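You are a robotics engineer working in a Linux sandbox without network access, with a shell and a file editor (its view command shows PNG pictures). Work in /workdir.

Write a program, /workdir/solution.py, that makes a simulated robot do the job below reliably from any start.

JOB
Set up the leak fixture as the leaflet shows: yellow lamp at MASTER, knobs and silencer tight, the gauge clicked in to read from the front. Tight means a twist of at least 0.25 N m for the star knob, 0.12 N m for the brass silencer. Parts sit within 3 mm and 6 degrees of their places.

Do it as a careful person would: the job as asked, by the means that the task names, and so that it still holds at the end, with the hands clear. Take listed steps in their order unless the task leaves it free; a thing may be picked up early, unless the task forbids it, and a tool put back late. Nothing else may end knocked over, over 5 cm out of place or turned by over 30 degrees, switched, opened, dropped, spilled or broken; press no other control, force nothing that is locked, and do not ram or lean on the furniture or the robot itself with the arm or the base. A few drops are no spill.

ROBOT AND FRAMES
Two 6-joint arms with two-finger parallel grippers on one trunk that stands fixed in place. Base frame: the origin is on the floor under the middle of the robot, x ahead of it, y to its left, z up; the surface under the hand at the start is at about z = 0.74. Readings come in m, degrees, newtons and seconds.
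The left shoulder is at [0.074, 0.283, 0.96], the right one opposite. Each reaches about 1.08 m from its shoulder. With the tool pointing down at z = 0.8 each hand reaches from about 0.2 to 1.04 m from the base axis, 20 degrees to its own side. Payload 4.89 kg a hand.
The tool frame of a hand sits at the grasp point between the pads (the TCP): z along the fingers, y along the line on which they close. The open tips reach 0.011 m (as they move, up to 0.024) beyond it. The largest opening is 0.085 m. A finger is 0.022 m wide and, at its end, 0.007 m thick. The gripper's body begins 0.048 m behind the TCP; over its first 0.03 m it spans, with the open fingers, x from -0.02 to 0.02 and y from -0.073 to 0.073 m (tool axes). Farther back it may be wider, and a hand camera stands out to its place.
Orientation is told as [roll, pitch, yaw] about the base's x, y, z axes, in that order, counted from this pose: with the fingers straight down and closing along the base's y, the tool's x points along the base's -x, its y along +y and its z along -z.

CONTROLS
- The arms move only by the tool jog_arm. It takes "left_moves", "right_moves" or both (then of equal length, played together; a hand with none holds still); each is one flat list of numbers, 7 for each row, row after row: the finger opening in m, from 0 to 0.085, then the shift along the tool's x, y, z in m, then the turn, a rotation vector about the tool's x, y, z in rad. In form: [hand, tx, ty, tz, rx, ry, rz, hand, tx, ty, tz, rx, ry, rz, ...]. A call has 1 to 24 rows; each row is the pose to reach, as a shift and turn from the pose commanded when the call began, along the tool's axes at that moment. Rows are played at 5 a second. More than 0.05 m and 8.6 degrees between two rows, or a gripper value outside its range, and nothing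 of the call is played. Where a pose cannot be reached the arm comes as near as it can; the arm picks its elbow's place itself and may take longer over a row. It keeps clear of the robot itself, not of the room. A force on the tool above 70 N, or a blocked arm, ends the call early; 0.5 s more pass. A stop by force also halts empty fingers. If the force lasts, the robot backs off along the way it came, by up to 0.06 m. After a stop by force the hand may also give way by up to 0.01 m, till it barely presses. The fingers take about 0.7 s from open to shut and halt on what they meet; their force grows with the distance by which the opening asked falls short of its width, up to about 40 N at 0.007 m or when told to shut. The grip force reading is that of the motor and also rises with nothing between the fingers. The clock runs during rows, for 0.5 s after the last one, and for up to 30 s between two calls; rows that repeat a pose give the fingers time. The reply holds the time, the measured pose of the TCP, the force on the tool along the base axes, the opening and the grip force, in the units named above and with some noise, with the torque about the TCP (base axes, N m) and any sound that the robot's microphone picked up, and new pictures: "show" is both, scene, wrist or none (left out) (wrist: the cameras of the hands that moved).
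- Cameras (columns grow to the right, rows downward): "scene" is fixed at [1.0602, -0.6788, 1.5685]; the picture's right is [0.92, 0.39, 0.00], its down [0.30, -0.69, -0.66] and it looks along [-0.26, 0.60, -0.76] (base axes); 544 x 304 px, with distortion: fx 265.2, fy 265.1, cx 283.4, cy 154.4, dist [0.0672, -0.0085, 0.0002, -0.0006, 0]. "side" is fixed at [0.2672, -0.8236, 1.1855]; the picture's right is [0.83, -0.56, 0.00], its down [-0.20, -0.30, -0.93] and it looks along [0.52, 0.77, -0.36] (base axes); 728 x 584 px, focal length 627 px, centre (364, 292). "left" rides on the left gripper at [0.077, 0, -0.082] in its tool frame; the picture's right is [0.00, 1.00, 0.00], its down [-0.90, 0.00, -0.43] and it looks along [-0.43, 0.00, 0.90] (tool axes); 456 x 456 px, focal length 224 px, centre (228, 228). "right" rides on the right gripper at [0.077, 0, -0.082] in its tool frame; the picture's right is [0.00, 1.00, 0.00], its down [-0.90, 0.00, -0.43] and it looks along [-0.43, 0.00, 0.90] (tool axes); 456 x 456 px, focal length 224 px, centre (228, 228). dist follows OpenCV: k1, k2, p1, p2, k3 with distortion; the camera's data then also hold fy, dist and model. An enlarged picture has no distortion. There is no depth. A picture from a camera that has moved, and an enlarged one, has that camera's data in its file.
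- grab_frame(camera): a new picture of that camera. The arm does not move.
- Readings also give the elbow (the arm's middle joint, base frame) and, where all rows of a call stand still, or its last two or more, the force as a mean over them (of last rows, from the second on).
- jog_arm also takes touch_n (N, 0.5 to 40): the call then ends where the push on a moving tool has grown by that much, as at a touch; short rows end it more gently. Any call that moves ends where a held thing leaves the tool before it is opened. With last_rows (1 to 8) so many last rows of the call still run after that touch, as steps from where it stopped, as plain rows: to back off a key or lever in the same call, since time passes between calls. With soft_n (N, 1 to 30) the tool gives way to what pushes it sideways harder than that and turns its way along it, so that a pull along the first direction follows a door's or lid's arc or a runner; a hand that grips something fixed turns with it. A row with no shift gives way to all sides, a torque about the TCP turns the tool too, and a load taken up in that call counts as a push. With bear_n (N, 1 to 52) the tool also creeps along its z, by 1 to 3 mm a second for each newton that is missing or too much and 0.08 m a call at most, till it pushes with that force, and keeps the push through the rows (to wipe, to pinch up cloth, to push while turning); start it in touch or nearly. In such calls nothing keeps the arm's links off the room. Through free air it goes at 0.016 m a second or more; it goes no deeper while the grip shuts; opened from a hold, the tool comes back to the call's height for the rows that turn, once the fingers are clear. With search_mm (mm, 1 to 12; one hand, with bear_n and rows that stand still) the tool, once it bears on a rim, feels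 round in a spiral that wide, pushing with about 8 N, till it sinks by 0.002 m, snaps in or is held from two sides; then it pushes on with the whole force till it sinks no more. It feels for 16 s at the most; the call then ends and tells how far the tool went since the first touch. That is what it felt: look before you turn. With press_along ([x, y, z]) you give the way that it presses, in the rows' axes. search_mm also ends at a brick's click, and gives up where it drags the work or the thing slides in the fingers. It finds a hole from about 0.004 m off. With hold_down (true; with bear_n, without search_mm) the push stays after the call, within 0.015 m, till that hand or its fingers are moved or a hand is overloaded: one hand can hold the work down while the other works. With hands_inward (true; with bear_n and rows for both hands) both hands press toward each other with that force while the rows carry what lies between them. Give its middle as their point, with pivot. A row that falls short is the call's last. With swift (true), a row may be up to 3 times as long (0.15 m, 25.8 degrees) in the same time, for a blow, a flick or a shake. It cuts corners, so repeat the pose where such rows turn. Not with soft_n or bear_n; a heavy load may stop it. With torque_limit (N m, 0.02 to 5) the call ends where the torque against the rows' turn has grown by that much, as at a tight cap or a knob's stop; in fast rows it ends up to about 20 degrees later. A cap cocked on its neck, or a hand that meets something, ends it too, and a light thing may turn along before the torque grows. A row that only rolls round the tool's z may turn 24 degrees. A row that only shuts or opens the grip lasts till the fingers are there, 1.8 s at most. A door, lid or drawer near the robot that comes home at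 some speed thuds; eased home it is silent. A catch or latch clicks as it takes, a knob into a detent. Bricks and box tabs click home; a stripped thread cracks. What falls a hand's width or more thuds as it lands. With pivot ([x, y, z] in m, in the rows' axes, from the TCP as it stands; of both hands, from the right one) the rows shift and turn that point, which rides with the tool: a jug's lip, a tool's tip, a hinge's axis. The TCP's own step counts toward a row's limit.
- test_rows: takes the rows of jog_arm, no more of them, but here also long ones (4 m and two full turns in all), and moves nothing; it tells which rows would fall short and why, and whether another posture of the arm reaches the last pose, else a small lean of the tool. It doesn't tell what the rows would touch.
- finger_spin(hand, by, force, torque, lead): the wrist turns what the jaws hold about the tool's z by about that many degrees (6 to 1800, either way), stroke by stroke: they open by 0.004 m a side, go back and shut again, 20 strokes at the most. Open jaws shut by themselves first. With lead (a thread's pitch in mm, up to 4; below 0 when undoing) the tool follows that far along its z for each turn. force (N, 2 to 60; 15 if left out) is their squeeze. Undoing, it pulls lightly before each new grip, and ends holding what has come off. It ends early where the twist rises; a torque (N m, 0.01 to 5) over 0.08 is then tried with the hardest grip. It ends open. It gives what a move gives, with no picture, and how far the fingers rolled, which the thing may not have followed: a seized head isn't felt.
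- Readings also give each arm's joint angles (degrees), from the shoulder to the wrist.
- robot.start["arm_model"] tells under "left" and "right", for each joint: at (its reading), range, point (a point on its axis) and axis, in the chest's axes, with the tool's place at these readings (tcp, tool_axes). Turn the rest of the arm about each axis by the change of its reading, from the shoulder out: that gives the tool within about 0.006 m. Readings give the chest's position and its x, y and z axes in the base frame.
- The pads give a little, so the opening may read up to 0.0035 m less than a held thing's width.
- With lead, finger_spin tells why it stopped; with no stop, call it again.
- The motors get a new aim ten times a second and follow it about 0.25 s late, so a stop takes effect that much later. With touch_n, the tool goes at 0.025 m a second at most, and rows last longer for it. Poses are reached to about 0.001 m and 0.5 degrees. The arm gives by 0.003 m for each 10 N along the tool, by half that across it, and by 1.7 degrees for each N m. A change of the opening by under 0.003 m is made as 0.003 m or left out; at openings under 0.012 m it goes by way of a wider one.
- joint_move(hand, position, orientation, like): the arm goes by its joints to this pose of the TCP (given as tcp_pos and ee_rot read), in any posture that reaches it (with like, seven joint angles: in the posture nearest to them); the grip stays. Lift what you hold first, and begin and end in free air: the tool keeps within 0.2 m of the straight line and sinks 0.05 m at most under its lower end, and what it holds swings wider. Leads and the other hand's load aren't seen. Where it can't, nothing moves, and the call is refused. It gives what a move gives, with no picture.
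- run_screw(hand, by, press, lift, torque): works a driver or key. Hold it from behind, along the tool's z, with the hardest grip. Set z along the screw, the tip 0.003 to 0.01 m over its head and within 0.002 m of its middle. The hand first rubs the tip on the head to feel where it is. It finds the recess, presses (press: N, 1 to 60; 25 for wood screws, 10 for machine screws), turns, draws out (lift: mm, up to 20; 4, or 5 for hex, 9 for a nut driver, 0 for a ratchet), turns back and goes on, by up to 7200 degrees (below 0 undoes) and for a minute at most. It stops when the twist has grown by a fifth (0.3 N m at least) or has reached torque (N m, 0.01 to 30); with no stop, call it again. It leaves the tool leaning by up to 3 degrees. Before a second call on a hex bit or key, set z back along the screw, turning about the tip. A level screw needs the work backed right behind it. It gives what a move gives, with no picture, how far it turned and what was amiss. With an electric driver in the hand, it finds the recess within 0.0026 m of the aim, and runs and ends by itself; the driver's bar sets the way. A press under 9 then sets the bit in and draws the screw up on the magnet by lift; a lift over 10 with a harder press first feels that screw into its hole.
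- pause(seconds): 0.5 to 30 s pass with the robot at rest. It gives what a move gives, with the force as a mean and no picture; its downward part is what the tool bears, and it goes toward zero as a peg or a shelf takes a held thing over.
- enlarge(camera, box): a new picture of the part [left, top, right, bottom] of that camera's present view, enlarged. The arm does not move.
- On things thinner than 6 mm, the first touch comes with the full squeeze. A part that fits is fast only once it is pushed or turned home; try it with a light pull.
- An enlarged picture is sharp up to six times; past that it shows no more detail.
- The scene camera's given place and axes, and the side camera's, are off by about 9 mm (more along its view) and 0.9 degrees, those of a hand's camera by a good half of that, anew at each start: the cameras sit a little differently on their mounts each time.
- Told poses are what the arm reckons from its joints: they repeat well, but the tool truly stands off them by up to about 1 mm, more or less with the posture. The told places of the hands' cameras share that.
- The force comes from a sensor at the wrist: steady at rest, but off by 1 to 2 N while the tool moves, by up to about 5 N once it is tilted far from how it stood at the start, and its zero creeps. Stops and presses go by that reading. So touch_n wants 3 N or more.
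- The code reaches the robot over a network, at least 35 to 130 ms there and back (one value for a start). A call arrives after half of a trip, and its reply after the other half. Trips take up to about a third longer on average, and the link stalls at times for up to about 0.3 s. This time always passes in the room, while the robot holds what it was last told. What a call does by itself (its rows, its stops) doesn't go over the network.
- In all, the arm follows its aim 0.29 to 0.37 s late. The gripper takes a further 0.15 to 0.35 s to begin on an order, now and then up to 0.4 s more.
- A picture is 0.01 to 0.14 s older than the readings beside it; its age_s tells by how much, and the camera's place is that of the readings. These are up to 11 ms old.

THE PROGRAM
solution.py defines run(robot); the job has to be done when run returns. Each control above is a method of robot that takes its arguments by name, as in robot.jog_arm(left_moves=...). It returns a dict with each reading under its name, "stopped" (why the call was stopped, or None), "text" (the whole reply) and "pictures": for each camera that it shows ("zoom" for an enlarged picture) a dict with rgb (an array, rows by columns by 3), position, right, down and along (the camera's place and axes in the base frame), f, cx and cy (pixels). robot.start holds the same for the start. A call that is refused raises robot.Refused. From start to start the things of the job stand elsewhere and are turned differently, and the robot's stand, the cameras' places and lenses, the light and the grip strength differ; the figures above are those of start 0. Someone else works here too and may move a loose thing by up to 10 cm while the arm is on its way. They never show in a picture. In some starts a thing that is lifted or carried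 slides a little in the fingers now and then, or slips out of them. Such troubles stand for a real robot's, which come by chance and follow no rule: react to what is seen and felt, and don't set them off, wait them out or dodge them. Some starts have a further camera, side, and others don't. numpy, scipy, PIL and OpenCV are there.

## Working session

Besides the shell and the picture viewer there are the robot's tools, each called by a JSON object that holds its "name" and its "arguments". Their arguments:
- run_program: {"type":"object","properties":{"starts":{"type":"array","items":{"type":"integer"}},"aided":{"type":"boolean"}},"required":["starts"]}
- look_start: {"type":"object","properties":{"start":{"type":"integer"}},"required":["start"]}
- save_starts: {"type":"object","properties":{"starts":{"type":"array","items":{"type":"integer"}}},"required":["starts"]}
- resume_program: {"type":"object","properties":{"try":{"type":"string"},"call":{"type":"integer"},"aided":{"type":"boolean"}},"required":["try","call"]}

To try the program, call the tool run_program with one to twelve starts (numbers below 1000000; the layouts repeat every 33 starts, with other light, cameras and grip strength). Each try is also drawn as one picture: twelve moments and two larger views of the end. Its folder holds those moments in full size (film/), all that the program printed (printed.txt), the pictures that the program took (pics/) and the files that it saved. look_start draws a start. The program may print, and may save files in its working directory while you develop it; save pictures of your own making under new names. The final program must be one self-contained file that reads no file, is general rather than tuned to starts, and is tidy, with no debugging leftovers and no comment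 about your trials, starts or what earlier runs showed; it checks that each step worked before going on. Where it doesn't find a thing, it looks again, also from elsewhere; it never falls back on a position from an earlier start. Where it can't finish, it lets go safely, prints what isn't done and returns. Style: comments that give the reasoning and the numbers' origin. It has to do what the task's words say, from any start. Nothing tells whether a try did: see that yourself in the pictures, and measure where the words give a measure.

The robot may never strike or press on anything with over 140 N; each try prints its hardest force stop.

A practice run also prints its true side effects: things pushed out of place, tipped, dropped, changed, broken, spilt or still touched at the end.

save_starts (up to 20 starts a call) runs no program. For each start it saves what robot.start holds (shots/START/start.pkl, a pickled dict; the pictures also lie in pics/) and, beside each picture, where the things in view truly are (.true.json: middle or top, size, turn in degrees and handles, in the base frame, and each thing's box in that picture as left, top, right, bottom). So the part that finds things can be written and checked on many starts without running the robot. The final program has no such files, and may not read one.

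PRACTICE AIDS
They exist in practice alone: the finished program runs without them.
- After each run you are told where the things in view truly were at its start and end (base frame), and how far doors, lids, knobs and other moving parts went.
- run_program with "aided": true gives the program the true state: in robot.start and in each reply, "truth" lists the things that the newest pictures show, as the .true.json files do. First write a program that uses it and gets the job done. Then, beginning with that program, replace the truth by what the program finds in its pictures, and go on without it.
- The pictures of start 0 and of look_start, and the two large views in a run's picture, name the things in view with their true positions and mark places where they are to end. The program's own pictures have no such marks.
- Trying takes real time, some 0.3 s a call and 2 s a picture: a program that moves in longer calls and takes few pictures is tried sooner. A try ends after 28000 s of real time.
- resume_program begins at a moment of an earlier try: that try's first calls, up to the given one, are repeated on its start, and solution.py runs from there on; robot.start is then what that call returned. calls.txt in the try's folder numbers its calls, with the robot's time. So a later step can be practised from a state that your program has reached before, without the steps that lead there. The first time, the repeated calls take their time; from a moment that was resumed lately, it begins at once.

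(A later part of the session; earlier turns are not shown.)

```bash
cd /workdir/dev; cat e_plan.py z_dev.py
```

```text
# ---------------------------------------------------------------- choosing grips

GAP = 10 * MM  # how much wider than the part the fingers open
SPINS = np.arange(0, 360, 6)
SPUN = np.stack([turn('z', spin) for spin in SPINS])

Hold = namedtuple('Hold', 'pose width cost')  # the hand's pose in the part's frame
Leg = namedtuple('Leg', 'cost arm grip width stop')


def hold_at(point, tilt, aside, width, cost, frame=np.eye(4)):
    """The finger tips' edge goes through the point, `aside` from the middle of the pads (all in mm)."""
    pose = frame @ hand_pose(np.array(point) * MM, 0, tilt) @ shift(x=-aside * MM, z=-tip_depth(width * MM))
    return Hold(pose, width * MM, cost)


def holds(name, upright=True):
    """The ways to hold a part; each may also be spun about the part's axis."""
    kind, found = KINDS[name], []
    # A tilted hand reaches farther. Its pads (22 mm wide) are set off towards their low corner, where they
    # cover more of the part. The soft ring goes oval between the pads, so that corner pinches its wall.
    tilts = {'ring': (30, -30, 40, -40), 'bar': (0, 15, -15, 25, -25, -35, -45)}
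    places = {'ring': [(0, 27.3), (0, -27.3)], 'bar': [(x, 0) for x in (0, 30, -30, 60, -60)]}
    for tilt in tilts.get(name, (0, 10, -10, 20, -20, 30, -30, -40)):
        aside = np.clip(0.3 * tilt, *((-8, 8) if name == 'ring' else (-6, 6)))
        for x, y in places.get(name, [(0, 0)]):
            z = kind.floor + (11 - abs(aside)) * abs(np.sin(np.radians(tilt)))
            found.append(hold_at((x, y, z), tilt, aside, kind.width, abs(tilt) / 15 + abs(x) / 20))
    if not upright and name not in FLAT:
        # Gripped half way between its end and its side, a part can be given a quarter turn with the hand
        # staying above the bench: from its head onto its side, and from its side onto its foot.
        found += [hold_at((0, 0, kind.floor + 3.5), tilt, 0, kind.width, 3) for tilt in (37, 45, -45, -53)]
        found += [hold_at((0, 0, kind.height - below), tilt, 0, kind.width, cost)
                  for tilt in (135, 143, -135, -127) for below, cost in ((8.5, 3), (10.5, 5))]
        found += [hold_at((5 * np.sign(tilt), 0, kind.floor + 5), tilt, 0, kind.width, 3) for tilt in (70, 90, 110, -70, -90, -110)]
        if name == 'silencer':  # end to end, to get it away from a wall
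            across = shift(z=kind.height * MM / 2) @ turn('x', 90)
            found += [hold_at((0, 0, -7 + abs(tilt) / 8), tilt, aside, kind.height, 3 + abs(tilt) / 20 + abs(aside) / 8, across)
                      for tilt in (0, 20, -20) for aside in (0, 7, -7)]
    return found


@cache
def hand_points(*openings):
    """Points all over the gripper at these openings. All but the fingers count 3 mm longer, to keep clear."""
    points = []
    for opening in openings:
        for number, block in enumerate(hand_blocks(opening)):
            block = block + [0, 0, 0 if number in (4, 5, 7, 8) else 3 * MM]
            for a, b in combinations(block, 2):
                points.append(np.linspace(a, b, int(np.linalg.norm(b - a) / 0.009) + 2))
    points = np.concatenate(points)
    size = np.where(points[:, 2:] > -0.03, 0.002, 0.009)
    return points[np.unique(np.rint(points / size) + 1000 * (size > 0.002), axis=0, return_index=True)[1]]


def hand_costs(arm, frame, hold, maps, lift=0.04):
    """For each spin, how awkward the hold is on a part at this frame: infinite where it can't be done."""
    poses = frame @ SPUN @ hold.pose
    stretch, roll = arm.posture(raised(poses, lift))
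    costs = hold.cost + np.abs(roll) / 180 + np.maximum(stretch - 0.785, 0) / 0.015
    usable = ((stretch < arm.STRETCH) & (np.abs(roll) < arm.ROLL - 4) & (poses[:, 1, 3] * arm.sign > -0.25)
              & (poses[:, 2, 2] < -0.55) & (np.abs(poses[:, 2, 1]) < 0.2))
    costs[~usable] = np.inf
    points = hand_points(hold.width, hold.width + GAP) @ poses[usable, :3, :3].transpose(0, 2, 1) + poses[usable, None, :3, 3]
    under = cells(points)
    for heights, cost in zip(maps, (np.inf, 4, 1.5, 0.7)):
        costs[usable] += np.where((heights[under] > points[..., 2]).any(1), cost, 0)
    return costs


def sweep(costs, degrees):
    """The worst cost met in a clockwise turn by so many degrees from each spin."""
    return np.max([np.roll(costs, k) for k in range(degrees // 6 + 1)], 0)


def seat_costs(arm, name, place, hold, maps):
    """As hand_costs, for the part going into its place on the plate."""
    entry = KINDS[name].entry * MM
    if name in THREADS:  # it is turned on by 60 degrees before the hand lets go
        return sweep(hand_costs(arm, raised(arm.plate @ place, entry), hold, maps, 0.02), 60)
    if name == 'ring':  # the inner finger stops on the collar
        return hand_costs(arm, raised(arm.plate @ place, entry), hold, maps, 0.015)
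    return hand_costs(arm, arm.plate @ place, hold, maps, entry + 0.008)


def turn_costs(name, final):
    """What it costs to set a part down turned by each spin against the frame of its place."""
    if name == 'bar':
        return np.where(SPINS % 180 == 0, 0, np.inf)
    return np.abs(wrap(SPINS)) / 20 + 3 * (SPINS > 0) if name == 'gauge' and final else np.zeros(len(SPINS))


def plan(bench, part, place, arms):
    """The first leg of the easiest way to the place: straight there (stop is None), or by way of a stop on
    the bench, where the other hand takes over or a fallen part is gripped anew."""
    maps, spot, upright = bench.heights(part), bench.free_spot(part), lean_of(part.pose) < 30
    stops = [None, spot @ turn('z', 90)]
    if not upright and part.name not in FLAT:
        stops += [lying(spot[:3, 3], yaw, KINDS[part.name]) for yaw in range(0, 360, 90)]
    ways = [(arm, hold) for arm in arms for hold in holds(part.name, upright)]
    tables = [np.array([seat_costs(arm, part.name, place, hold, maps) if frame is None else
                        hand_costs(arm, frame, hold, maps) for arm, hold in ways]) for frame in stops + [part.pose]]
    index = np.arange(len(SPINS))
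    legs = [Leg(0, None, None, None, None)]
    for table in tables[1:]:
        options = []
        for stop, there, rest in zip(stops, tables, legs):
            total = (table + turn_costs(part.name, False))[:, :, None] + there[:, None, :]
            total += turn_costs(part.name, stop is None)[index - index[:, None]]
            way, spin, _ = np.unravel_index(total.argmin(), total.shape)
            arm, hold = ways[way]
            options.append(Leg(total.min() + 6 + rest.cost, arm, SPUN[spin] @ hold.pose, hold.width, stop))
        legs.append(min(options, key=lambda leg: leg.cost))
    return legs[-1]


def detour(arm, start, goal, taken):
    """How far the middle of a way should bulge out (x, y) to keep over bare bench, where a part that slips
    lands soft and flat."""
    bulges = np.array(list(product(np.arange(-5, 6) * 0.04, repeat=2)))
    t = np.linspace(0, 1, 60)[:, None]
    ways = start[:2] + (goal[:2] - start[:2]) * t + 4 * t * (1 - t) * bulges[:, None]
    far = np.linalg.norm(ways - arm.base[:2], axis=-1)
    beyond = (far > max(0.85, far[0, 0], far[0, -1])) | (ways[..., 0] < 0.5) | (abs(ways[..., 1] - 0.2 * arm.sign) > 0.42)
    costs = (1 + 4 * taken[cells(ways)] + 20 * beyond)[:, 1:] * np.linalg.norm(np.diff(ways, axis=1), axis=-1)
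    return bulges[costs.sum(1).argmin()]


def route(arm, goal, points, heights, low):
    """Rows that take the hand (and these points, in its frame) up, across and down to the goal, 15 mm clear of
    everything. A low route keeps close over the bench."""
    start = arm.pose
    bulge = detour(arm, start[:3, 3], goal[:3, 3], widened(np.uint8(heights > BENCH + 3 * MM), 0.02)) if low else np.zeros(2)
    level = (min if low else max)(start[2, 3], goal[2, 3])
    first, last = (raised(pose, level - pose[2, 3]) for pose in (start, goal))
    way = np.linalg.norm(last[:3, 3] - first[:3, 3])
    poses = [first] + arm.line(first, last, 0.03 * (way + MM) / (way + MM + 4 * np.linalg.norm(bulge)))
    poses = [shift(*4 * t * (1 - t) * bulge) @ pose for t, pose in zip(np.linspace(0, 1, len(poses)), poses)]
    swept = [apply(arm.within_reach(pose), points) for pose in poses]
    lacks = np.array([max(0, (heights[cells(there)] + 0.015 - there[:, 2]).max()) for there in swept])
    lacks[[0, -1]] = np.maximum(lacks[[0, -1]], [start[2, 3] - level, goal[2, 3] - level])
    # The arm lags and cuts corners, so each height is kept for a row on either side, and left by 25 mm a row.
    rows_apart = abs(np.arange(len(poses)) - np.arange(len(poses))[:, None])
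    lifts = (lacks - 0.025 * np.maximum(rows_apart - 1, 0)).max(1)
    poses = [raised(pose, lift) for pose, lift in zip(poses, lifts)]
    return arm.line(start, poses[0], 0.03) + poses + poses[-1:] + arm.line(poses[-1], goal, 0.03)


def plan_turning(bench, part, place, arms):
    """The arm, hold, first spin and length of the longest stroke with which a seated part can be turned."""
    maps, options = bench.heights(part), []
    for arm in arms:
        for hold in holds(part.name):
            costs = hand_costs(arm, arm.plate @ place, hold, maps)
            for degrees in range(12, 169, 12):
                worst = sweep(costs, degrees)
                options.append((worst.min() + 900 / degrees, arm, hold, SPINS[worst.argmin()], degrees))
    cost, *best = min(options, key=lambda option: option[0])
    if cost == np.inf:
        raise Trouble('there is no room to turn it')
    return best


import pickle, sys
CLOCK = [0]; TRUTH = [None]; CALLS = [0]
NAMES = {'nest': 'nylon nest', 'ring': 'seal ring', 'yellow lamp': 'master marker lamp', 'black lamp': 'marker lamp', 'bell': 'test bell',
         'bar': 'clamp bar', 'knob': 'star knob', 'gauge': 'pressure gauge', 'silencer': 'brass silencer'}
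def log(arm):
    r = arm.reply
    CLOCK[0] = r['t']
    if r.get('stopped') or r.get('heard'):
        print(f"   [{r['t']}] {arm.side} p={np.round(arm.pose[:3,3]*1000,1)} w={arm.width*1000:.1f} gf={r[arm.side+'_grip_force']} F={arm.force} M={arm.moment} stop={(r['stopped'] or '')[:90]} heard={r.get('heard')}")
def note(*a):
    if a[0] in ('fingers',) or a[0] == 'holds' and abs(a[1] - a[2]) < 2.2: return
    def f(x):
        if isinstance(x, np.ndarray): return np.array2string(x, precision=4 if a[0] in ('found', 'inspect', 'plate', 'moved', 'hunt') and abs(x).max() < 1.3 else 1, suppress_small=True)
        if isinstance(x, (float, np.floating)): return f'{x:.2f}'
        return str(x)[:60]
    extra = ''
    if a[0] in ('inspect', 'hover', 'in hand', 'check') and TRUTH[0]:
        part = sys._getframe(1).f_locals.get('seated') or sys._getframe(1).f_locals['part']; m = part.middle()
        L = sys._getframe(1).f_locals; v = L.get('view')
        c = [t for t in TRUTH[0] if t['name'] == NAMES[part.name]]
        if c:
            t = min(c, key=lambda t: np.linalg.norm(t['centre'] - m))
            extra = f"| truth-believed {np.round((t['centre'] - m) * 1000, 1)} yaw {t['yaw']} tilt {t['tilt']}"
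            if v is not None:
                d = {k: x for k, x in vars(v).items() if k not in ('arm', 'layers')}; d['rgb'] = np.uint8(d['rgb'])
                pickle.dump(dict(what=a[0], name=part.name, view=d, side=v.arm.side, pose=part.pose, truth=t, t=CLOCK[0]), open('fit%04d.pkl' % CALLS[0], 'wb'))
    if a[0] == 'examine':
        L = sys._getframe(1).f_locals; m = Thing(a[1], L['pose']).middle()
        c = [t for t in TRUTH[0] or [] if t['name'] == NAMES[a[1]]]
        t = min(c, key=lambda t: np.linalg.norm(t['centre'] - m)) if c else None
        if t: extra = f"| truth-believed {np.round((t['centre'] - m) * 1000, 1)} yaw {t['yaw']} tilt {t['tilt']}"
        ds = [{k: (np.uint8(x) if k == 'rgb' else x) for k, x in vars(v).items() if k not in ('arm', 'layers')} for v in L['views']]
        pickle.dump(dict(name=a[1], views=ds, side=L['arm'].side, mount=L['arm'].mount, spots=L['spots'], pose=L['pose'], truth=t), open('exam%04d.pkl' % CALLS[0], 'wb'))
    print(f'[{CLOCK[0]}]', *map(f, a), extra)
class Counted:
    def __init__(s, robot): s.r = robot; s.start = robot.start; s.Refused = robot.Refused
    def __getattr__(s, n):
        def call(**k):
            CALLS[0] += 1
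            r = getattr(s.r, n)(**k)
            if n in ('enlarge', 'grab_frame'): TRUTH[0] = r.get('truth')
            return r
        return call
_run, _fit = run, Job.fit
def fit(self, name, place):
    if not hasattr(self, 'n'): self.n = 0
    pickle.dump(dict(n=self.n, calls=CALLS[0], arms=[(a.mount, a.plate, a.grip) for a in self.arms], things=[(t.name, t.pose, t.loose) for t in self.bench.things],
                     bench={k: v for k, v in vars(self.bench).items() if k != 'things'}), open(f'state{self.n}.pkl', 'wb'))
    print('STATE', self.n, 'call', CALLS[0]); self.n += 1
    return _fit(self, name, place)
Job.fit = fit
RESUME = None
def restore(self):
    S = pickle.load(open('/workdir/runs/%s/state%d.pkl' % RESUME, 'rb'))
    self.n, CALLS[0] = S['n'], S['calls']
    for a, x in zip(self.arms, S['arms']): a.mount, a.plate, a.grip = x
    self.bench = Bench.__new__(Bench); vars(self.bench).update(S['bench']); self.bench.things = []
    for n, p, l in S['things']: self.bench.things.append(Thing(n, p)); self.bench.things[-1].loose = l
def run(robot):
    if RESUME: Job.survey = restore; del STEPS[:RESUME[1]]
    _run(Counted(robot))
```

```bash
cd /workdir/dev; sed -n 1,290p f_job.py
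```

```text
# ---------------------------------------------------------------- the job

Load = namedtuple('Load', 'arm part grip width')  # grip: the hand's pose in the part's frame

ATTEMPTS = 10  # at each step
# Where a hand looks over its half of the bench (x, y to its own side), 0.3 m above it.
OVERLOOKS = [(0.64, 0.12), (0.82, 0.14), (0.90, 0.42)]
# Where it looks at the plate from all round, to learn how its camera sits (x, y, z in mm on the plate, yaw, tilt).
SIGHTINGS = [(-10, 190, 170, -95, 0), (0, 140, 110, -20, 15), (-10, 60, 130, 85, 0), (0, 40, 100, -10, 20)]


class Job:
    def __init__(self, robot):
        self.arms = [Arm(robot, 'left'), Arm(robot, 'right')]
        self.bench = self.load = None

    # ---- getting to know the bench

    def survey(self):
        views = []
        for arm in self.arms:
            views.append(View(arm.lens, arm))
            arm.grip = WIDE
            arm.move(arm.home, rest=2)
            views.append(arm.picture())
        for arm in self.arms:
            for x, y in OVERLOOKS:
                arm.move(hand_pose((x, y * arm.sign, 1.03), 0), rest=2, step=0.045)
                views.append(arm.picture())
            self.calibrate(arm, views)
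            arm.move(raised(arm.pose, 0.05), arm.home, step=0.045)
        for view in views:
            view.layers.clear()  # they were made before the mounts were known
        self.bench = Bench(views, self.arms[0].plate)
        # The easiest come first, since each thing found is ruled out for those that follow.
        for name in ('bar', 'bell', 'bell', 'ring', 'ring', 'knob', 'knob', 'yellow lamp', 'holder',
                     'black lamp', 'nest', 'nest', 'gauge', 'silencer'):
            pose, score = self.bench.search(views, name)
            note('found', name, pose[:3, 3], score)
            if score > LIKELY:
                self.bench.put(Thing(name, pose), pose)

    def calibrate(self, arm, views):
        """Finds the plate and the camera's true mount together, and adds the pictures taken to the views."""
        for lift in (0, 0.04):
            scores, yaws = likeness(views, 'plate', WHOLE_MAP)
            best = np.unravel_index(scores.argmax(), MAP_SIZE)
            guess = shift(*cell_place(*best), PLATE_TOP) @ turn('z', yaws[best])
            for x, y, z, yaw, tilt in SIGHTINGS if scores[best] > 0.2 else []:
                sighting = hand_pose(np.array([x, y * arm.sign, z]) * MM, yaw * arm.sign, tilt)
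                arm.move(raised(guess @ sighting, lift), rest=2, step=0.045)
                views.append(arm.picture())
            share = fit_plate_and_mount(arm, [view for view in views if view.arm is arm], guess)
            note('plate', arm.side, arm.plate[:3, 3], yaw_of(arm.plate), untwist(arm.mount) * 1000, scores[best], share)
            if share > SURE:
                return
            arm.move(hand_pose((0.8, 0.05 * arm.sign, 1.08), 0), rest=2)
            views.append(arm.picture())
        raise Trouble('the plate was not found')

    # ---- getting about

    def travel(self, arm, goal, rest=1):
        """Takes one hand to the goal, once the other is out of the way."""
        for other in self.arms:
            if other is not arm and np.linalg.norm(other.pose[:3, 3] - other.home[:3, 3]) > 0.02:
                self.travel(other, other.home)
        points, part = hand_points(round(max(arm.grip, arm.width), 3), round(arm.width, 3)), None
        if self.load and self.load.arm is arm:
            part = self.load.part
            points = np.r_[points, Thing(part.name, inv(self.load.grip)).points()]
        poses = route(arm, goal, points, self.bench.heights(part)[-1], low=part is not None)
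        stopped = arm.play([arm.within_reach(pose) for pose in poses + [goal] * rest])
        if stopped:
            raise Trouble(stopped)

    def look(self, arm, point, yaw, distance=0.115):
        """Brings the open hand to where its camera sees the point from close by."""
        heading = np.degrees(np.arctan2(point[1] - arm.base[1], point[0] - arm.base[0]))
        heights = self.bench.heights()[-1]
        for towards, back, tilt in product((yaw, heading), (0, 0.04, 0.1, 0.2), (0, 10, 20, 30, 40)):
            pose = hand_pose(point, towards, tilt) @ shift(z=-distance - back)
            points = apply(pose, hand_points(WIDE))
            if arm.reaches(pose) and (points[:, 2] > heights[cells(points)] + 0.01).all():
                break
        arm.grip = WIDE
        self.travel(arm, pose, rest=2)

    def working_arm(self):
        return max(self.arms, key=lambda arm: np.linalg.norm(arm.pose[:3, 3] - arm.home[:3, 3]))

    def nearer_arm(self, point):
        return self.arms[0 if point[1] > 0 else 1]

    # ---- finding a part

    def inspect(self, arm, part, yaw):
        """Measures a standing part from close by, following it if it has been moved. Tells whether it was found."""
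        for _ in range(3):
            expected = part.middle()
            self.look(arm, expected, yaw)
            self.bench.refresh(arm.picture())
            if np.linalg.norm(part.middle() - expected) < 0.03:
                break
        view = arm.close_up(part.middle(), part.radius() + 0.018)
        pose, share = standing_pose(view, part)
        note('inspect', part.name, part.pose[:3, 3], pose[:3, 3], yaw_of(pose), lean_of(pose), share)
        if share > CLEAR:
            part.pose = pose
        return share > CLEAR

    def seen_in_place(self, part, place):
        """Whether a close look shows the part in its place. If so, its pose is set there, turned as it is seen."""
        arm, kind = self.working_arm(), KINDS[part.name]
        seated = Thing(part.name, arm.plate @ place)
        self.look(arm, seated.middle(), yaw_of(arm.pose), 0.09)
        view = arm.close_up(seated.middle(), seated.radius() + 0.012)
        pose, share = best_fit(view, part.name, spun(seated.pose, kind), (2, 2, 2, 3, 3, 10 * bool(kind.corners)), 0.005)
        if part.name == 'gauge':
            pose = with_dial(view, pose)
        spin = turn('z', yaw_of(inv(seated.pose) @ pose) * (part.name != 'bar'))
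        note('check', part.name, untwist(inv(seated.pose) @ pose)[:3] * 1000, np.degrees(untwist(inv(seated.pose) @ pose)[3:]), share, 0, apparent_shift(view, seated, pose @ inv(spin)) * 1000)
        if share < SURE or apparent_shift(view, seated, pose @ inv(spin)) > 2.5 * MM:
            return False
        part.pose = seated.pose @ spin
        return True

    def examine(self, part, point):
        """Measures from two sides a part that may lie at the point in any way. Returns what is seen, or None."""
        arm, views, spots = self.nearer_arm(point), [], []
        for yaw in (50 * arm.sign, -50 * arm.sign):
            self.look(arm, point, yaw, 0.1 + part.radius())
            spots.append(self.bench.stray(arm.picture(), part, point, 0.06))
            if spots[-1] is None:
                return None
            views.append(arm.close_up(spots[-1], part.radius() + 0.02))
        pose, share = fallen_pose(views, part.name, spots)
        note('examine', part.name, Thing(part.name, pose).middle(), yaw_of(pose), lean_of(pose), share, spots)
        return Thing(part.name, pose) if share > PLAIN else None

    def hunt(self, part):
        """Looks for a part round its last place, and then all over the bench."""
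        last_seen, mistakes = part.middle()[:2], []
        places = sorted(product((0.88, 0.6), (0.15, 0.45, -0.15, -0.45)), key=lambda place: np.linalg.norm(place - last_seen))
        for place in (last_seen, *places):
            arm, point = self.nearer_arm(place), np.array([*place, BENCH + 0.025])
            self.look(arm, point, 0, 0.22)
            view = arm.picture()
            self.bench.refresh(view, but=part)
            for _ in range(3):
                spot = self.bench.stray(view, part, point, 0.25, mistakes)
                note('hunt', part.name, point, spot)
                if spot is None:
                    break
                found = self.examine(part, spot)
                if found:
                    return self.bench.put(part, found.pose)
                mistakes.append(spot)
        raise Trouble('it was not found')

    def find(self, part, place):
        """Measures anew where a loose part is."""
        seat = self.arms[0].plate @ place
        if np.linalg.norm((part.middle() - seat[:3, 3])[:2]) < 0.04 and self.seen_in_place(part, place):
            return
        if lean_of(part.pose) < 30:
            leg = plan(self.bench, part, place, self.arms)
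            arm, yaw = (leg.arm, yaw_of(part.pose @ leg.grip)) if leg.cost < np.inf else (self.nearer_arm(part.middle()), 0)
            if self.inspect(arm, part, yaw):
                return
        self.hunt(part)

    # ---- handling a part

    def take(self, part, leg):
        arm = leg.arm
        hover = max(np.ptp(part.points()[:, 2]) + 0.01, 0.03)
        arm.grip = leg.width + GAP
        self.travel(arm, raised(part.pose @ leg.grip, hover), rest=2)
        # A last look, since someone may have moved it while the hand was on its way.
        view = arm.close_up(part.middle(), part.radius() + 0.01)
        pose, share = slid_on_bench(view, part)
        note('hover', part.name, (pose[:3, 3] - part.pose[:3, 3]) * 1000, yaw_of(pose) - yaw_of(part.pose), share)
        if share < 0.3:  # the bare bench gives 0.1 at the most
            raise Trouble('it is not where it was seen')
        part.pose = pose
        grasp = part.pose @ leg.grip
        arm.settle(raised(grasp, hover))
        if arm.touch(grasp) and arm.pose[2, 3] > grasp[2, 3] + 2 * MM:
            raise Trouble('the fingers met something on the way down')
        arm.set_grip(0)
        if not arm.holds(leg.width):
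            raise Trouble('the fingers did not close on it')
        self.load = Load(arm, part, leg.grip, leg.width)

    def check_hold(self):
        if not self.load.arm.holds(self.load.width):
            raise Trouble('it slipped out of the fingers')

    def lift(self):
        """Draws the held part straight up out of whatever it stands in; the heaviest, the bar, weighs under 9 N."""
        arm = self.load.arm
        stuck = arm.touch(raised(arm.pose, 0.022), 12)
        self.check_hold()
        if stuck:
            raise Trouble('it does not come loose')

    def has_slid(self):
        """Looks whether the part has moved in the fingers, and if so notes how it is held now."""
        arm, part, grip, width = self.load
        self.check_hold()
        part.pose = arm.pose @ inv(grip)
        view = arm.close_up(part.middle(), part.radius() + 0.012)
        pose, share = held_pose(view, part)
        note('in hand', part.name, (Thing(part.name, pose).middle() - part.middle()) * 1000, lean_of(pose), share, apparent_shift(view, part, pose) * 1000)
        if share < SURE or apparent_shift(view, part, pose) < 0.7 * MM + part.radius() / 100:
            return False
        self.load = Load(arm, part, inv(pose) @ arm.pose, width)
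        return True

    def carry(self, frame, costs, height):
        """Brings the held part to this height over the frame, turned the easiest way. Returns the hand's pose
        that would set it down there."""
        arm, part = self.load[:2]
        options = costs(Hold(self.load.grip, self.load.width, 0), self.bench.heights(part))
        if options.min() == np.inf:
            raise Trouble('there is no room to set it down')
        frame = frame @ SPUN[options.argmin()]
        for _ in range(3):
            self.travel(arm, raised(frame @ self.load.grip, height + 0.012), rest=2)
            if not self.has_slid():
                break
        goal = frame @ self.load.grip
        if not arm.reaches(goal, -0.004):
            raise Trouble('it has slid too far')
        arm.settle(raised(goal, height + 0.004))
        return goal

    def let_go(self):
        arm, part, grip, width = self.load
        part.pose, self.load = arm.pose @ inv(grip), None
        arm.set_grip(width + GAP)
        arm.move(raised(arm.pose, 0.045), step=0.02)

    def set_down(self, stop):
        """Leaves the held part on the bench."""
        arm, part = self.load[:2]
        goal = self.carry(stop, lambda hold, maps: hand_costs(arm, stop, hold, maps) + turn_costs(part.name, False), 0.004)
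        arm.touch(raised(goal, -6 * MM), 3.5, 0.0015)
        self.let_go()

    def seat(self, place):
        """Puts the held part in its place on the plate."""
        arm, part = self.load[:2]
        name, entry = part.name, KINDS[part.name].entry * MM
        goal = self.carry(arm.plate @ place, lambda hold, maps: seat_costs(arm, name, place, hold, maps) + turn_costs(name, True), entry)
        # The ring is let go at the top of the collar, a thread has yet to be turned in, and the gauge to be clicked in.
        short = THREADS[name].travel if name in THREADS else {'ring': KINDS[name].entry, 'gauge': 3}.get(name, 0)
        depth = raised(goal, short * MM)

        def is_down():
            note('above its depth', (arm.pose[2, 3] - depth[2, 3]) * 1000)
            self.check_hold()
            return arm.pose[2, 3] < depth[2, 3] + 2.5 * MM

        arm.touch(raised(depth, -5 * MM), 4, 0.002)
        if not is_down() and name != 'ring':
            arm.bear(8)
            if not is_down():
                arm.bear(10, search_mm=4)
        if not is_down():
            raise Trouble('it does not go into its place')
        if name in THREADS:
            self.start_thread()
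        if name == 'gauge':
            self.click_in()
        self.check_hold()
        self.let_go()
        part.pose, part.loose = arm.plate @ place, False

    def reach_down(self, arm, goal, opening, past=0.0):
        """Lowers the open fingers round a seated part. Returns how far above the goal they stopped."""
        arm.grip = opening
        self.travel(arm, raised(goal, 0.03))
        arm.settle(raised(goal, 0.03))
        arm.touch(raised(goal, -past), 5, 0.003)
        return arm.pose[2, 3] - goal[2, 3]
```

```bash
cd /workdir/dev; sed -n 290,550p f_job.py; cat fast.py drop.py odd odd2
```

```text
    def press_ring(self, arm, place):
        """Pushes the ring flat onto its seat with both finger tips, which clear the collar by 2 mm,
        or by more if one has landed on it."""
        seat = arm.plate @ place
        maps = self.bench.heights(*[thing for thing in self.bench.things if not thing.loose])
        for opening in (51.5, 54.5):
            ways = [hold_at((0, 0, 5.5), tilt, 9 * np.sign(tilt), opening, tilt / 15) for tilt in (0, 10, 20, 30)]
            costs = np.array([hand_costs(arm, seat, way, maps) for way in ways])
            if costs.min() == np.inf:
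                raise Trouble('there is no room to press it down')
            way, spin = np.unravel_index(costs.argmin(), costs.shape)
            goal = seat @ SPUN[spin] @ ways[way].pose
            if self.reach_down(arm, goal, opening * MM, 4 * MM) > 1.5 * MM:
                arm.bear(10)
            note('pressed', (arm.pose[2, 3] - goal[2, 3]) * 1000)
            down = arm.pose[2, 3] < goal[2, 3] + 3 * MM
            arm.move(raised(arm.pose, 0.03), step=0.02)
            if down:
                return

    def drag(self, part):
        """Draws a part that the fingers can't get round out of its corner, with their tips pressed on it.
        The bar is drawn across its length, which also topples it from its narrow side."""
        arm, maps, points = self.nearer_arm(part.middle()), self.bench.heights(part), part.points()

        def hindrance(way):
            return sum(np.mean(heights[cells(points + way * t)] > points[:, 2] + 2 * MM)
                       for heights in maps for t in (0.25, 0.5, 1)) + way[0]  # where all is free, towards the robot

        way = min((way for way in disc(40, 0, corners=16) if part.name != 'bar' or abs(way @ part.pose[:3, 0]) < 0.01),
                  key=hindrance)
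        top = shift(*(part.middle() + 0.07 * way)[:2], points[:, 2].max() - 2 * MM)
        tips = [hold_at((0, 0, 0), tilt, 9 * np.sign(tilt), 0, tilt / 15) for tilt in (0, 10, 20, 30, 40)]
        costs = np.array([hand_costs(arm, top, tip, maps) + hand_costs(arm, shift(*way) @ top, tip, maps) for tip in tips])
        if costs.min() == np.inf:
            raise Trouble('there is no room to grip it')
        best, spin = np.unravel_index(costs.argmin(), costs.shape)
        past = min(0.02, top[2, 3] - BENCH - 2 * MM)
        if self.reach_down(arm, top @ SPUN[spin] @ tips[best].pose, 0, past) > MM - past:
            arm.bear(15, 12, way)
        else:  # the tips are in its hollow
            arm.touch(shift(*way) @ arm.pose, 15)
        note('dragged', way * 1000)
        arm.move(raised(arm.pose, 0.045), step=0.02)
        part.pose = shift(*0.7 * way) @ part.pose

    def is_fast(self):
        """Tries the held part with a light pull."""
        arm = self.load.arm
        start = arm.pose
        fast = arm.touch(raised(start, 12 * MM), 5, 0.001)
        note('pull', fast, (arm.pose[2, 3] - start[2, 3]) * 1000)
        self.check_hold()
        if fast:
            arm.move(start, rest=2)
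        return fast

    def start_thread(self):
        arm, part, grip, _ = self.load
        pose = arm.pose @ inv(grip)
        arm.play([raised(pose, -0.01 * MM * degrees) @ turn('z', -degrees) @ grip for degrees in range(6, 61, 6)],
                 torque_limit=1.5 * THREADS[part.name].tight)
        if not self.is_fast():
            raise Trouble('the thread did not take')

    def click_in(self):
        """The coupler snaps at 20 to 24 N; at 28 N the gauge begins to slide in the fingers."""
        arm = self.load.arm
        for force in (24, 28):
            if 'snap' in arm.bear(force, rows=6):
                return
        if not self.is_fast():
            raise Trouble('it did not click in')

    def tighten(self, part, place):
        """Turns a started thread home, stroke by stroke, and then on till it is tight."""
        pitch, travel, tight = THREADS[part.name]
        arm, hold, first, span = plan_turning(self.bench, part, place, self.arms)
        seat, to_go = arm.plate @ place, travel / pitch * 360 - 60
        note('turning', arm.side, 180 - lean_of(hold.pose), first, span)

        def stroke(degrees):
            return raised(seat, max(to_go - degrees, 0) / 360 * pitch * MM) @ turn('z', first - degrees) @ hold.pose

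        def turned_by():
            return wrap(first - yaw_of(inv(seat) @ arm.pose @ inv(hold.pose)) - span / 2) + span / 2

        def torque():
            return (arm.moment + np.cross(arm.pose[:3, 3] - seat[:3, 3], arm.force))[2]

        def gets_tight():
            """Turns on in small steps with the hardest grip. The reading jitters by up to 0.15 N m,
            so six steps have to show a third more twist than is asked."""
            zero, twists, high = torque(), [], 0
            arm.set_grip(0)
            while high < 6 and turned_by() < span - 3 and len(twists) < 40:
                arm.play([seat @ turn('z', -3) @ inv(seat) @ arm.pose] * 3)
                twists.append(torque() - zero)
                note('creep', turned_by(), twists[-1])
                high += twists[-1] > 1.33 * tight
                if len(twists) > 5 and max(twists[-6:]) < tight / 2:
                    break  # it still turns freely
            arm.set_grip(hold.width + GAP)
            return high == 6

        if self.reach_down(arm, stroke(0), hold.width + GAP) > 3 * MM:
            raise Trouble('the fingers met something on the way down')
        while to_go > -1800:
            # Fast strokes take a light grip, which slips before the thread can come to harm.
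            swift = to_go - span > 100
            arm.set_grip(hold.width - 5 * MM if to_go > 0 else 0)
            if not arm.holds(hold.width):
                raise Trouble('the fingers did not close on it')
            steps = np.linspace(0, span, int(span / (20 if swift else 8)) + 2)[1:]
            stopped = arm.play([stroke(degrees) for degrees in steps], torque_limit=tight / 2 + 0.09, swift=swift)
            note('stroke', to_go, turned_by(), torque(), stopped)
            arm.set_grip(hold.width + GAP)
            if stopped and turned_by() < span - 24 and gets_tight():
                arm.move(raised(arm.pose, 0.045), step=0.02)
                return
            done = turned_by()
            to_go -= max(done, 20)
            arm.play([stroke(degrees) for degrees in np.linspace(done, 0, int(abs(done) / 20) + 2)[1:]] + [stroke(0)], swift=True)
        raise Trouble('it does not get tight')

    def swivel(self, part, place, degrees):
        """Turns the gauge in its coupler, as far as one stroke allows."""
        arm, hold, first, span = plan_turning(self.bench, part, place, self.arms)
        degrees = np.clip(degrees, -span, span)
        poses = [arm.plate @ place @ turn('z', first - span / 2 + degrees * part_way) @ hold.pose
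                 for part_way in np.linspace(-0.5, 0.5, int(abs(degrees) / 7) + 2)]
        if self.reach_down(arm, poses[0], hold.width + GAP) > 3 * MM:
            raise Trouble('the fingers met something on the way down')
        arm.set_grip(0)
        arm.play(poses + poses[-1:] * 2)
        arm.set_grip(hold.width + GAP)
        arm.move(raised(arm.pose, 0.045), step=0.02)

    def check(self, part, place):
        """Makes sure that the part sits in its place. One picture can mislead, so a doubt is settled from two sides."""
        seat = part.pose = self.working_arm().plate @ place
        if not self.seen_in_place(part, place):
            found = self.examine(part, part.middle())
            if found is None or not found.is_over(seat, 3 * MM, 6):
                raise Trouble('it does not sit in its place')
            part.pose = found.pose

    # ---- the steps

    def bring(self, part, place):
        """Takes the part to its place, or one leg of the way there."""
        seat, entry = self.arms[0].plate @ place, KINDS[part.name].entry * MM
        leg = plan(self.bench, part, place, self.arms)
        # A part that has slipped may have fallen into its place by itself.
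        begun = part.is_over(seat, entry + 3 * MM, 20)
        if part.name == 'ring' and begun or part.name not in (*THREADS, 'gauge') and part.is_over(seat, 2 * MM, 4):
            part.pose, part.loose = seat, False
            return
        if leg.cost == np.inf:
            return self.drag(part)
        note('leg', leg.cost, leg.arm.side, yaw_of(part.pose @ leg.grip), 180 - lean_of(part.pose @ leg.grip), leg.stop is not None)
        self.take(part, leg)
        if begun and part.name in (*THREADS, 'gauge') and self.is_fast():
            self.let_go()
            part.loose = False
            return
        self.lift()
        if leg.stop is None:
            self.seat(place)
        else:
            self.set_down(leg.stop)

    def secure(self, part, place):
        """Presses or screws a part home that is in its place, and checks it."""
        if part.name == 'ring':
            self.press_ring(self.working_arm(), place)
        if part.name in THREADS:
            self.tighten(part, place)
        for _ in range(5):
            self.check(part, place)
            askew = yaw_of(inv(self.working_arm().plate @ place) @ part.pose)
            if part.name != 'gauge' or abs(askew) < 2.5:
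                return
            self.swivel(part, place, -askew)
        raise Trouble('it does not face the front')

    def make_safe(self):
        """After a trouble: lays down what is still held, and lifts the hands clear."""
        if self.load:
            arm, part, grip, width = self.load
            stuck = arm.touch(raised(arm.pose, KINDS[part.name].entry * MM + 0.012), 10, 0.002)
            part.pose = arm.pose @ inv(grip)
            if not arm.holds(width):
                part.pose, self.load = shift(*part.middle()[:2], BENCH) @ turn('z', yaw_of(part.pose)), None
            elif stuck:
                self.let_go()
            else:
                spot = self.bench.free_spot(part)[:3, 3] - [*part.middle()[:2], part.points()[:, 2].min()]
                self.travel(arm, shift(*spot + 0.04 * UP) @ arm.pose)
                arm.touch(raised(arm.pose, -0.05), 3.5, 0.002)
                self.let_go()
        for arm in self.arms:
            if arm.pose[2, 3] < 0.95:
                arm.set_grip(max(arm.grip, arm.width + GAP))
                arm.move(raised(arm.pose, 0.045), step=0.02)

    def fit(self, name, place):
        """One step of the leaflet. After any trouble the part is looked for anew."""
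        # Of two like parts, that on the side of the place. One that the survey has missed is looked for first.
        parts = [thing for thing in self.bench.things if thing.name == name and thing.loose]
        part = max(parts, key=lambda part: part.pose[1, 3] * place[1, 3], default=None)
        for attempt in range(ATTEMPTS):
            try:
                if attempt:
                    self.make_safe()
                if part is None:
                    part = self.hunt(Thing(name, shift(0.7, 0, BENCH)))
                for _ in range(5):
                    self.find(part, place)
                    self.bring(part, place)
                    if not part.loose:
                        return self.secure(part, place)
            except Trouble as trouble:
                print(f'{name}: {trouble}')
                if part:
                    part.loose = True
        raise Trouble(f'the {name} could not be fitted')

    def withdraw(self):
        for _ in range(3):
            try:
                if self.load or any(arm.pose[2, 3] < 0.83 for arm in self.arms):
                    self.make_safe()
                for arm in self.arms if self.bench else []:
                    self.travel(arm, arm.home)
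                return
            except Trouble as trouble:
                print(f'On the way back: {trouble}')


def run(robot):
    job, to_do = Job(robot), list(STEPS)
    try:
        job.survey()
        while to_do:
            name, y, z = to_do[0]
            note('=====', name, y)
            job.fit(name, shift(0, y * MM, z * MM) @ turn('z', 90 if name == 'bar' else 0))
            to_do.pop(0)
        print('The fixture is set up.')
    except Trouble as trouble:
        print(f'Stopped: {trouble}. Not done:', ', '.join(name for name, _, _ in to_do))
    job.withdraw()
Job.tighten = lambda *a: None
_check = Job.check
Job.check = lambda self, part, place: None if part.name in THREADS else _check(self, part, place)
import random
DROP = dict(p=0.8, lo=0.45, names=None)
_play = Arm.play; _travel = Job.travel; DONE = set(); PENDING = [None]
def travel(self, arm, goal, rest=1):
    key = self.n
    if self.load and self.load.arm is arm and key not in DONE and goal[0, 3] > 0.75:
        DONE.add(key)
        rnd = random.Random(f'{key} {self.arms[0].plate[1, 3]:.3f} {SEED}')
        if rnd.random() < DROP['p'] and (DROP['names'] is None or self.load.part.name in DROP['names']):
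            PENDING[0] = (arm, rnd.uniform(DROP['lo'], 1), self.load.width)
    return _travel(self, arm, goal, rest)
def play(self, poses, **options):
    if PENDING[0] and PENDING[0][0] is self:
        _, u, width = PENDING[0]; PENDING[0] = None
        k = max(int(u * (len(poses) - 4)) - 2, 0); head = poses[:max(k - 8, 0)]
        if head and (stopped := _play(self, head)): return stopped
        origin = head[-1] if head else self.pose
        tail = list(enumerate(poses))[len(head):k + 4]
        rows = [float(v) for i, pose in tail for v in (self.grip if i < k else min(width + 0.012, WIDE), *untwist(inv(origin) @ pose))]
        self.read(self.robot.jog_arm(**{self.side + '_moves': rows}))
        self.set_grip(0)
        print('DROPPED at', np.round(self.pose[:3, 3], 3), round(u, 2))
        return 'dropped on purpose'
    return _play(self, poses, **options)
Arm.play, Job.travel = play, travel
SEED = 2
#!/bin/bash
# the unusual lines of runs
for r in "$@"; do echo "#### $r"; python3 - $r <<'P'
import sys,re
for l in open(sys.argv[1]+'/printed.txt'):
    l=l.rstrip(); w=l.split()
    show=False
    if not l.startswith(('[','   [','STATE')): show=True
    if re.search(r'\] (moved|hunt|holds|plate|turning|creep|pull False)',l): show=True
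    if 'heard=' in l and 'heard=None' not in l and 'heard=snap' not in l: show=True
    if l.startswith('   [') and not re.search('changed by as much|stop= heard|torque grew',l): show=True
    m=re.search(r'\] in hand .*\] ([\d.]+) ([\d.]+) ([\d.]+) ',l)
    if m and (float(m[2])<.45 or float(m[3])>1.5) and ' ring ' not in l: show=True
    m=re.search(r'truth-believed \[(.*)\] yaw \S+ tilt (\d+)',l)
    if m and ' inspect ' not in l and (max(abs(float(x)) for x in m[1].split())>2.6 or int(m[2])>2) and ' ring ' not in l: show=True
    if m and ' inspect ' in l and (max(abs(float(x)) for x in m[1].split())>12 or int(m[2])>2): show=True
    m=re.search(r'\] (inspect|hover) .* ([\d.]+) (\||$)',l)
    if m and float(m[2])<.65: show=True
    m=re.search(r'\] check .*\] ([\d.]+) (\S+) ([\d.]+)',l)
    if m and (float(m[1])<.6 or float(m[3])>2): show=True
    m=re.search(r'\] pressed (\S+)',l)
    if m and abs(float(m[1]))>1.5: show=True
    if re.search(r'\] leg .* True',l): show=True
    if show: print(l[:200])
P
done
#!/bin/bash
for r in "$@"; do echo "#### $r"; grep "DROPPED\|examine\|^[a-zA-Z ]*:\|leg .* True\|=====\|fixture" $r/printed.txt | grep -v "on purpose" | sed 's/\[array.*|/|/; s/\[0\.[0-9 .-]*\] //; s/truth-believed//' | cut -c1-130; done
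```

```bash
cd /workdir; awk '/STATE 3/{f=1} f' runs/025_start16/printed.txt | head -60 | cut -c1-230; ls runs/025_start16 | head -80
```

```text
STATE 3 call 104
[203.9] inspect ring [ 0.75  -0.236  0.752] [ 0.7496 -0.2347  0.752 ] -0.00 0.00 0.80 | truth-believed [ 0.   2.  -0.5] yaw -91.0 tilt 0
[203.9] leg 10.06 right 6.00 30.00 False 
[208.5] hover ring [ 1.4 -0.2  0. ] -0.00 0.95 | truth-believed [ 0.4  0.7 -0.5] yaw -91.0 tilt 0
[224.3] in hand ring [-2.6 -0.4  1.8] 4.07 1.00 2.76 | truth-believed [-3.3  0.2  2. ] yaw -66.0 tilt 4
   [226.1] right p=[872.4 111.7 825.3] w=0.0 gf=28.3 F=[0.7 2.4 0.1] M=[-0.3   0.1  -0.06] stop=stopped in row 6 (right hand): the held thing left the tool; the commanded pose is now the heard=None
ring: stopped in row 6 (right hand): the held thing left the tool; the commanded pose is now the measured one
[229.4] holds 0.00 5.00 27.90 
[236.2] check ring [4.9 3.  0.5] [ 0.9 -3.7  0. ] 0.32 0 5.47 | truth-believed [-6.  -6.2  4.7] yaw -74.0 tilt 27
[251.2] inspect ring [0.8903 0.0946 0.74  ] [0.889  0.0879 0.752 ] -0.00 0.00 0.33 | truth-believed [-6.3 -6.6 39.5] yaw -74.0 tilt 27
[254.8] hunt ring [0.8903 0.0946 0.765 ] [0.894 0.09  0.765] 
[263.6] examine ring [0.9 0.1 0.8] 91.09 27.68 0.94 [array([0.892, 0.096, 0.765]), array([0.892, 0.084, 0.765])] | truth-believed [1.5 1.2 0.4] yaw -74.0 tilt 27
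   [279.8] left p=[880.   86.  807.2] w=0.0 gf=29.9 F=[-0.6 -0.5  1.2] M=[ 0.09  0.   -0.01] stop=stopped in row 17 (left hand): the force on the tool changed by as much as was asked; the  heard=None
[284.1] dragged [-37.  -15.3   0. ] 
[288.0] check ring [ 1.6 -1.4  0.5] [0.6 0.8 0. ] 0.00 0 2.42 | truth-believed [-32.6 -12.3   7.7] yaw -71.0 tilt 46
[302.5] inspect ring [0.8574 0.0769 0.7794] [0.8628 0.0773 0.752 ] -0.00 0.00 0.04 | truth-believed [-0.6  4.9  2.4] yaw -71.0 tilt 46
[315.7] hunt ring [0.8566 0.0761 0.765 ] [0.864 0.084 0.765] 
[324.6] examine ring [0.9 0.1 0.8] -163.50 46.81 0.91 [array([0.864, 0.09 , 0.765]), array([0.864, 0.074, 0.765])] | truth-believed [ 1.7  1.2 -0.7] yaw -71.0 tilt 46
[324.6] leg 10.58 left 20.75 18.18 False 
[339.0] hover ring [-0.2  0.1  0. ] 0.98 0.92 | truth-believed [ 1.7  1.2 -0.7] yaw -71.0 tilt 46
   [345.6] left p=[832.5  97.1 812.1] w=15.0 gf=0.0 F=[-1.1 -0.1  1.8] M=[ 0.07 -0.14  0.01] stop=stopped in row 15 (left hand): the force on the tool changed by as much as was asked; the  heard=None
ring: the fingers met something on the way down
[351.3] check ring [-0.6 -1.4 -0.8] [-1.8 -1.9  0. ] 0.00 0 2.26 | truth-believed [-27.6 -15.3   7.7] yaw -73.0 tilt 47
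[354.6] hunt ring [0.8542 0.0799 0.765 ] [0.872 0.078 0.765] 
[363.7] examine ring [0.9 0.1 0.8] -142.77 47.38 0.90 [array([0.868, 0.086, 0.765]), array([0.87 , 0.072, 0.765])] | truth-believed [ 1.4  1.5 -0.9] yaw -73.0 tilt 47
[363.7] leg 10.56 left 16.66 19.73 False 
[377.5] hover ring [-0.2  0.4  0. ] 1.09 0.94 | truth-believed [ 1.4  1.5 -0.9] yaw -73.0 tilt 47
   [384.3] left p=[838.7  94.1 813.5] w=14.3 gf=0.1 F=[-1.8  0.1  2.1] M=[ 0.   -0.2  -0.03] stop=stopped in row 15 (left hand): the force on the tool changed by as much as was asked; the  heard=None
ring: the fingers met something on the way down
[389.9] check ring [-0.8  0.3 -0.5] [ 0.  -1.8  0. ] 0.00 0 1.28 | truth-believed [-23.6 -19.3   7.7] yaw -76.0 tilt 48
[393.2] hunt ring [0.8594 0.0769 0.765 ] [0.876 0.076 0.765] 
[402.3] examine ring [0.9 0.1 0.8] -144.34 48.24 0.91 [array([0.874, 0.084, 0.765]), array([0.876, 0.068, 0.765])] | truth-believed [ 2.   0.9 -1.1] yaw -76.0 tilt 48
[402.3] leg 10.55 left 15.40 19.83 False 
[415.6] hover ring [-0.3  0.4  0. ] 0.91 0.94 | truth-believed [ 2.   0.9 -1.1] yaw -76.0 tilt 48
[423.7] holds 0.00 5.00 31.70 
ring: the fingers did not close on it
Stopped: the ring could not be fitted. Not done: ring, yellow lamp, black lamp, bell, bell, bar, knob, knob, gauge, silencer
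calls.txt
exam0136.pkl
exam0159.pkl
exam0176.pkl
exam0193.pkl
film
film.png
fit0037.pkl
fit0039.pkl
fit0046.pkl
fit0055.pkl
fit0058.pkl
fit0060.pkl
fit0066.pkl
fit0075.pkl
fit0080.pkl
fit0082.pkl
fit0090.pkl
fit0092.pkl
fit0104.pkl
fit0107.pkl
fit0109.pkl
fit0116.pkl
fit0122.pkl
fit0128.pkl
fit0143.pkl
fit0149.pkl
fit0161.pkl
fit0168.pkl
fit0178.pkl
fit0185.pkl
fit0195.pkl
pics
printed.txt
solution.py
state0.pkl
state1.pkl
state2.pkl
state3.pkl
```

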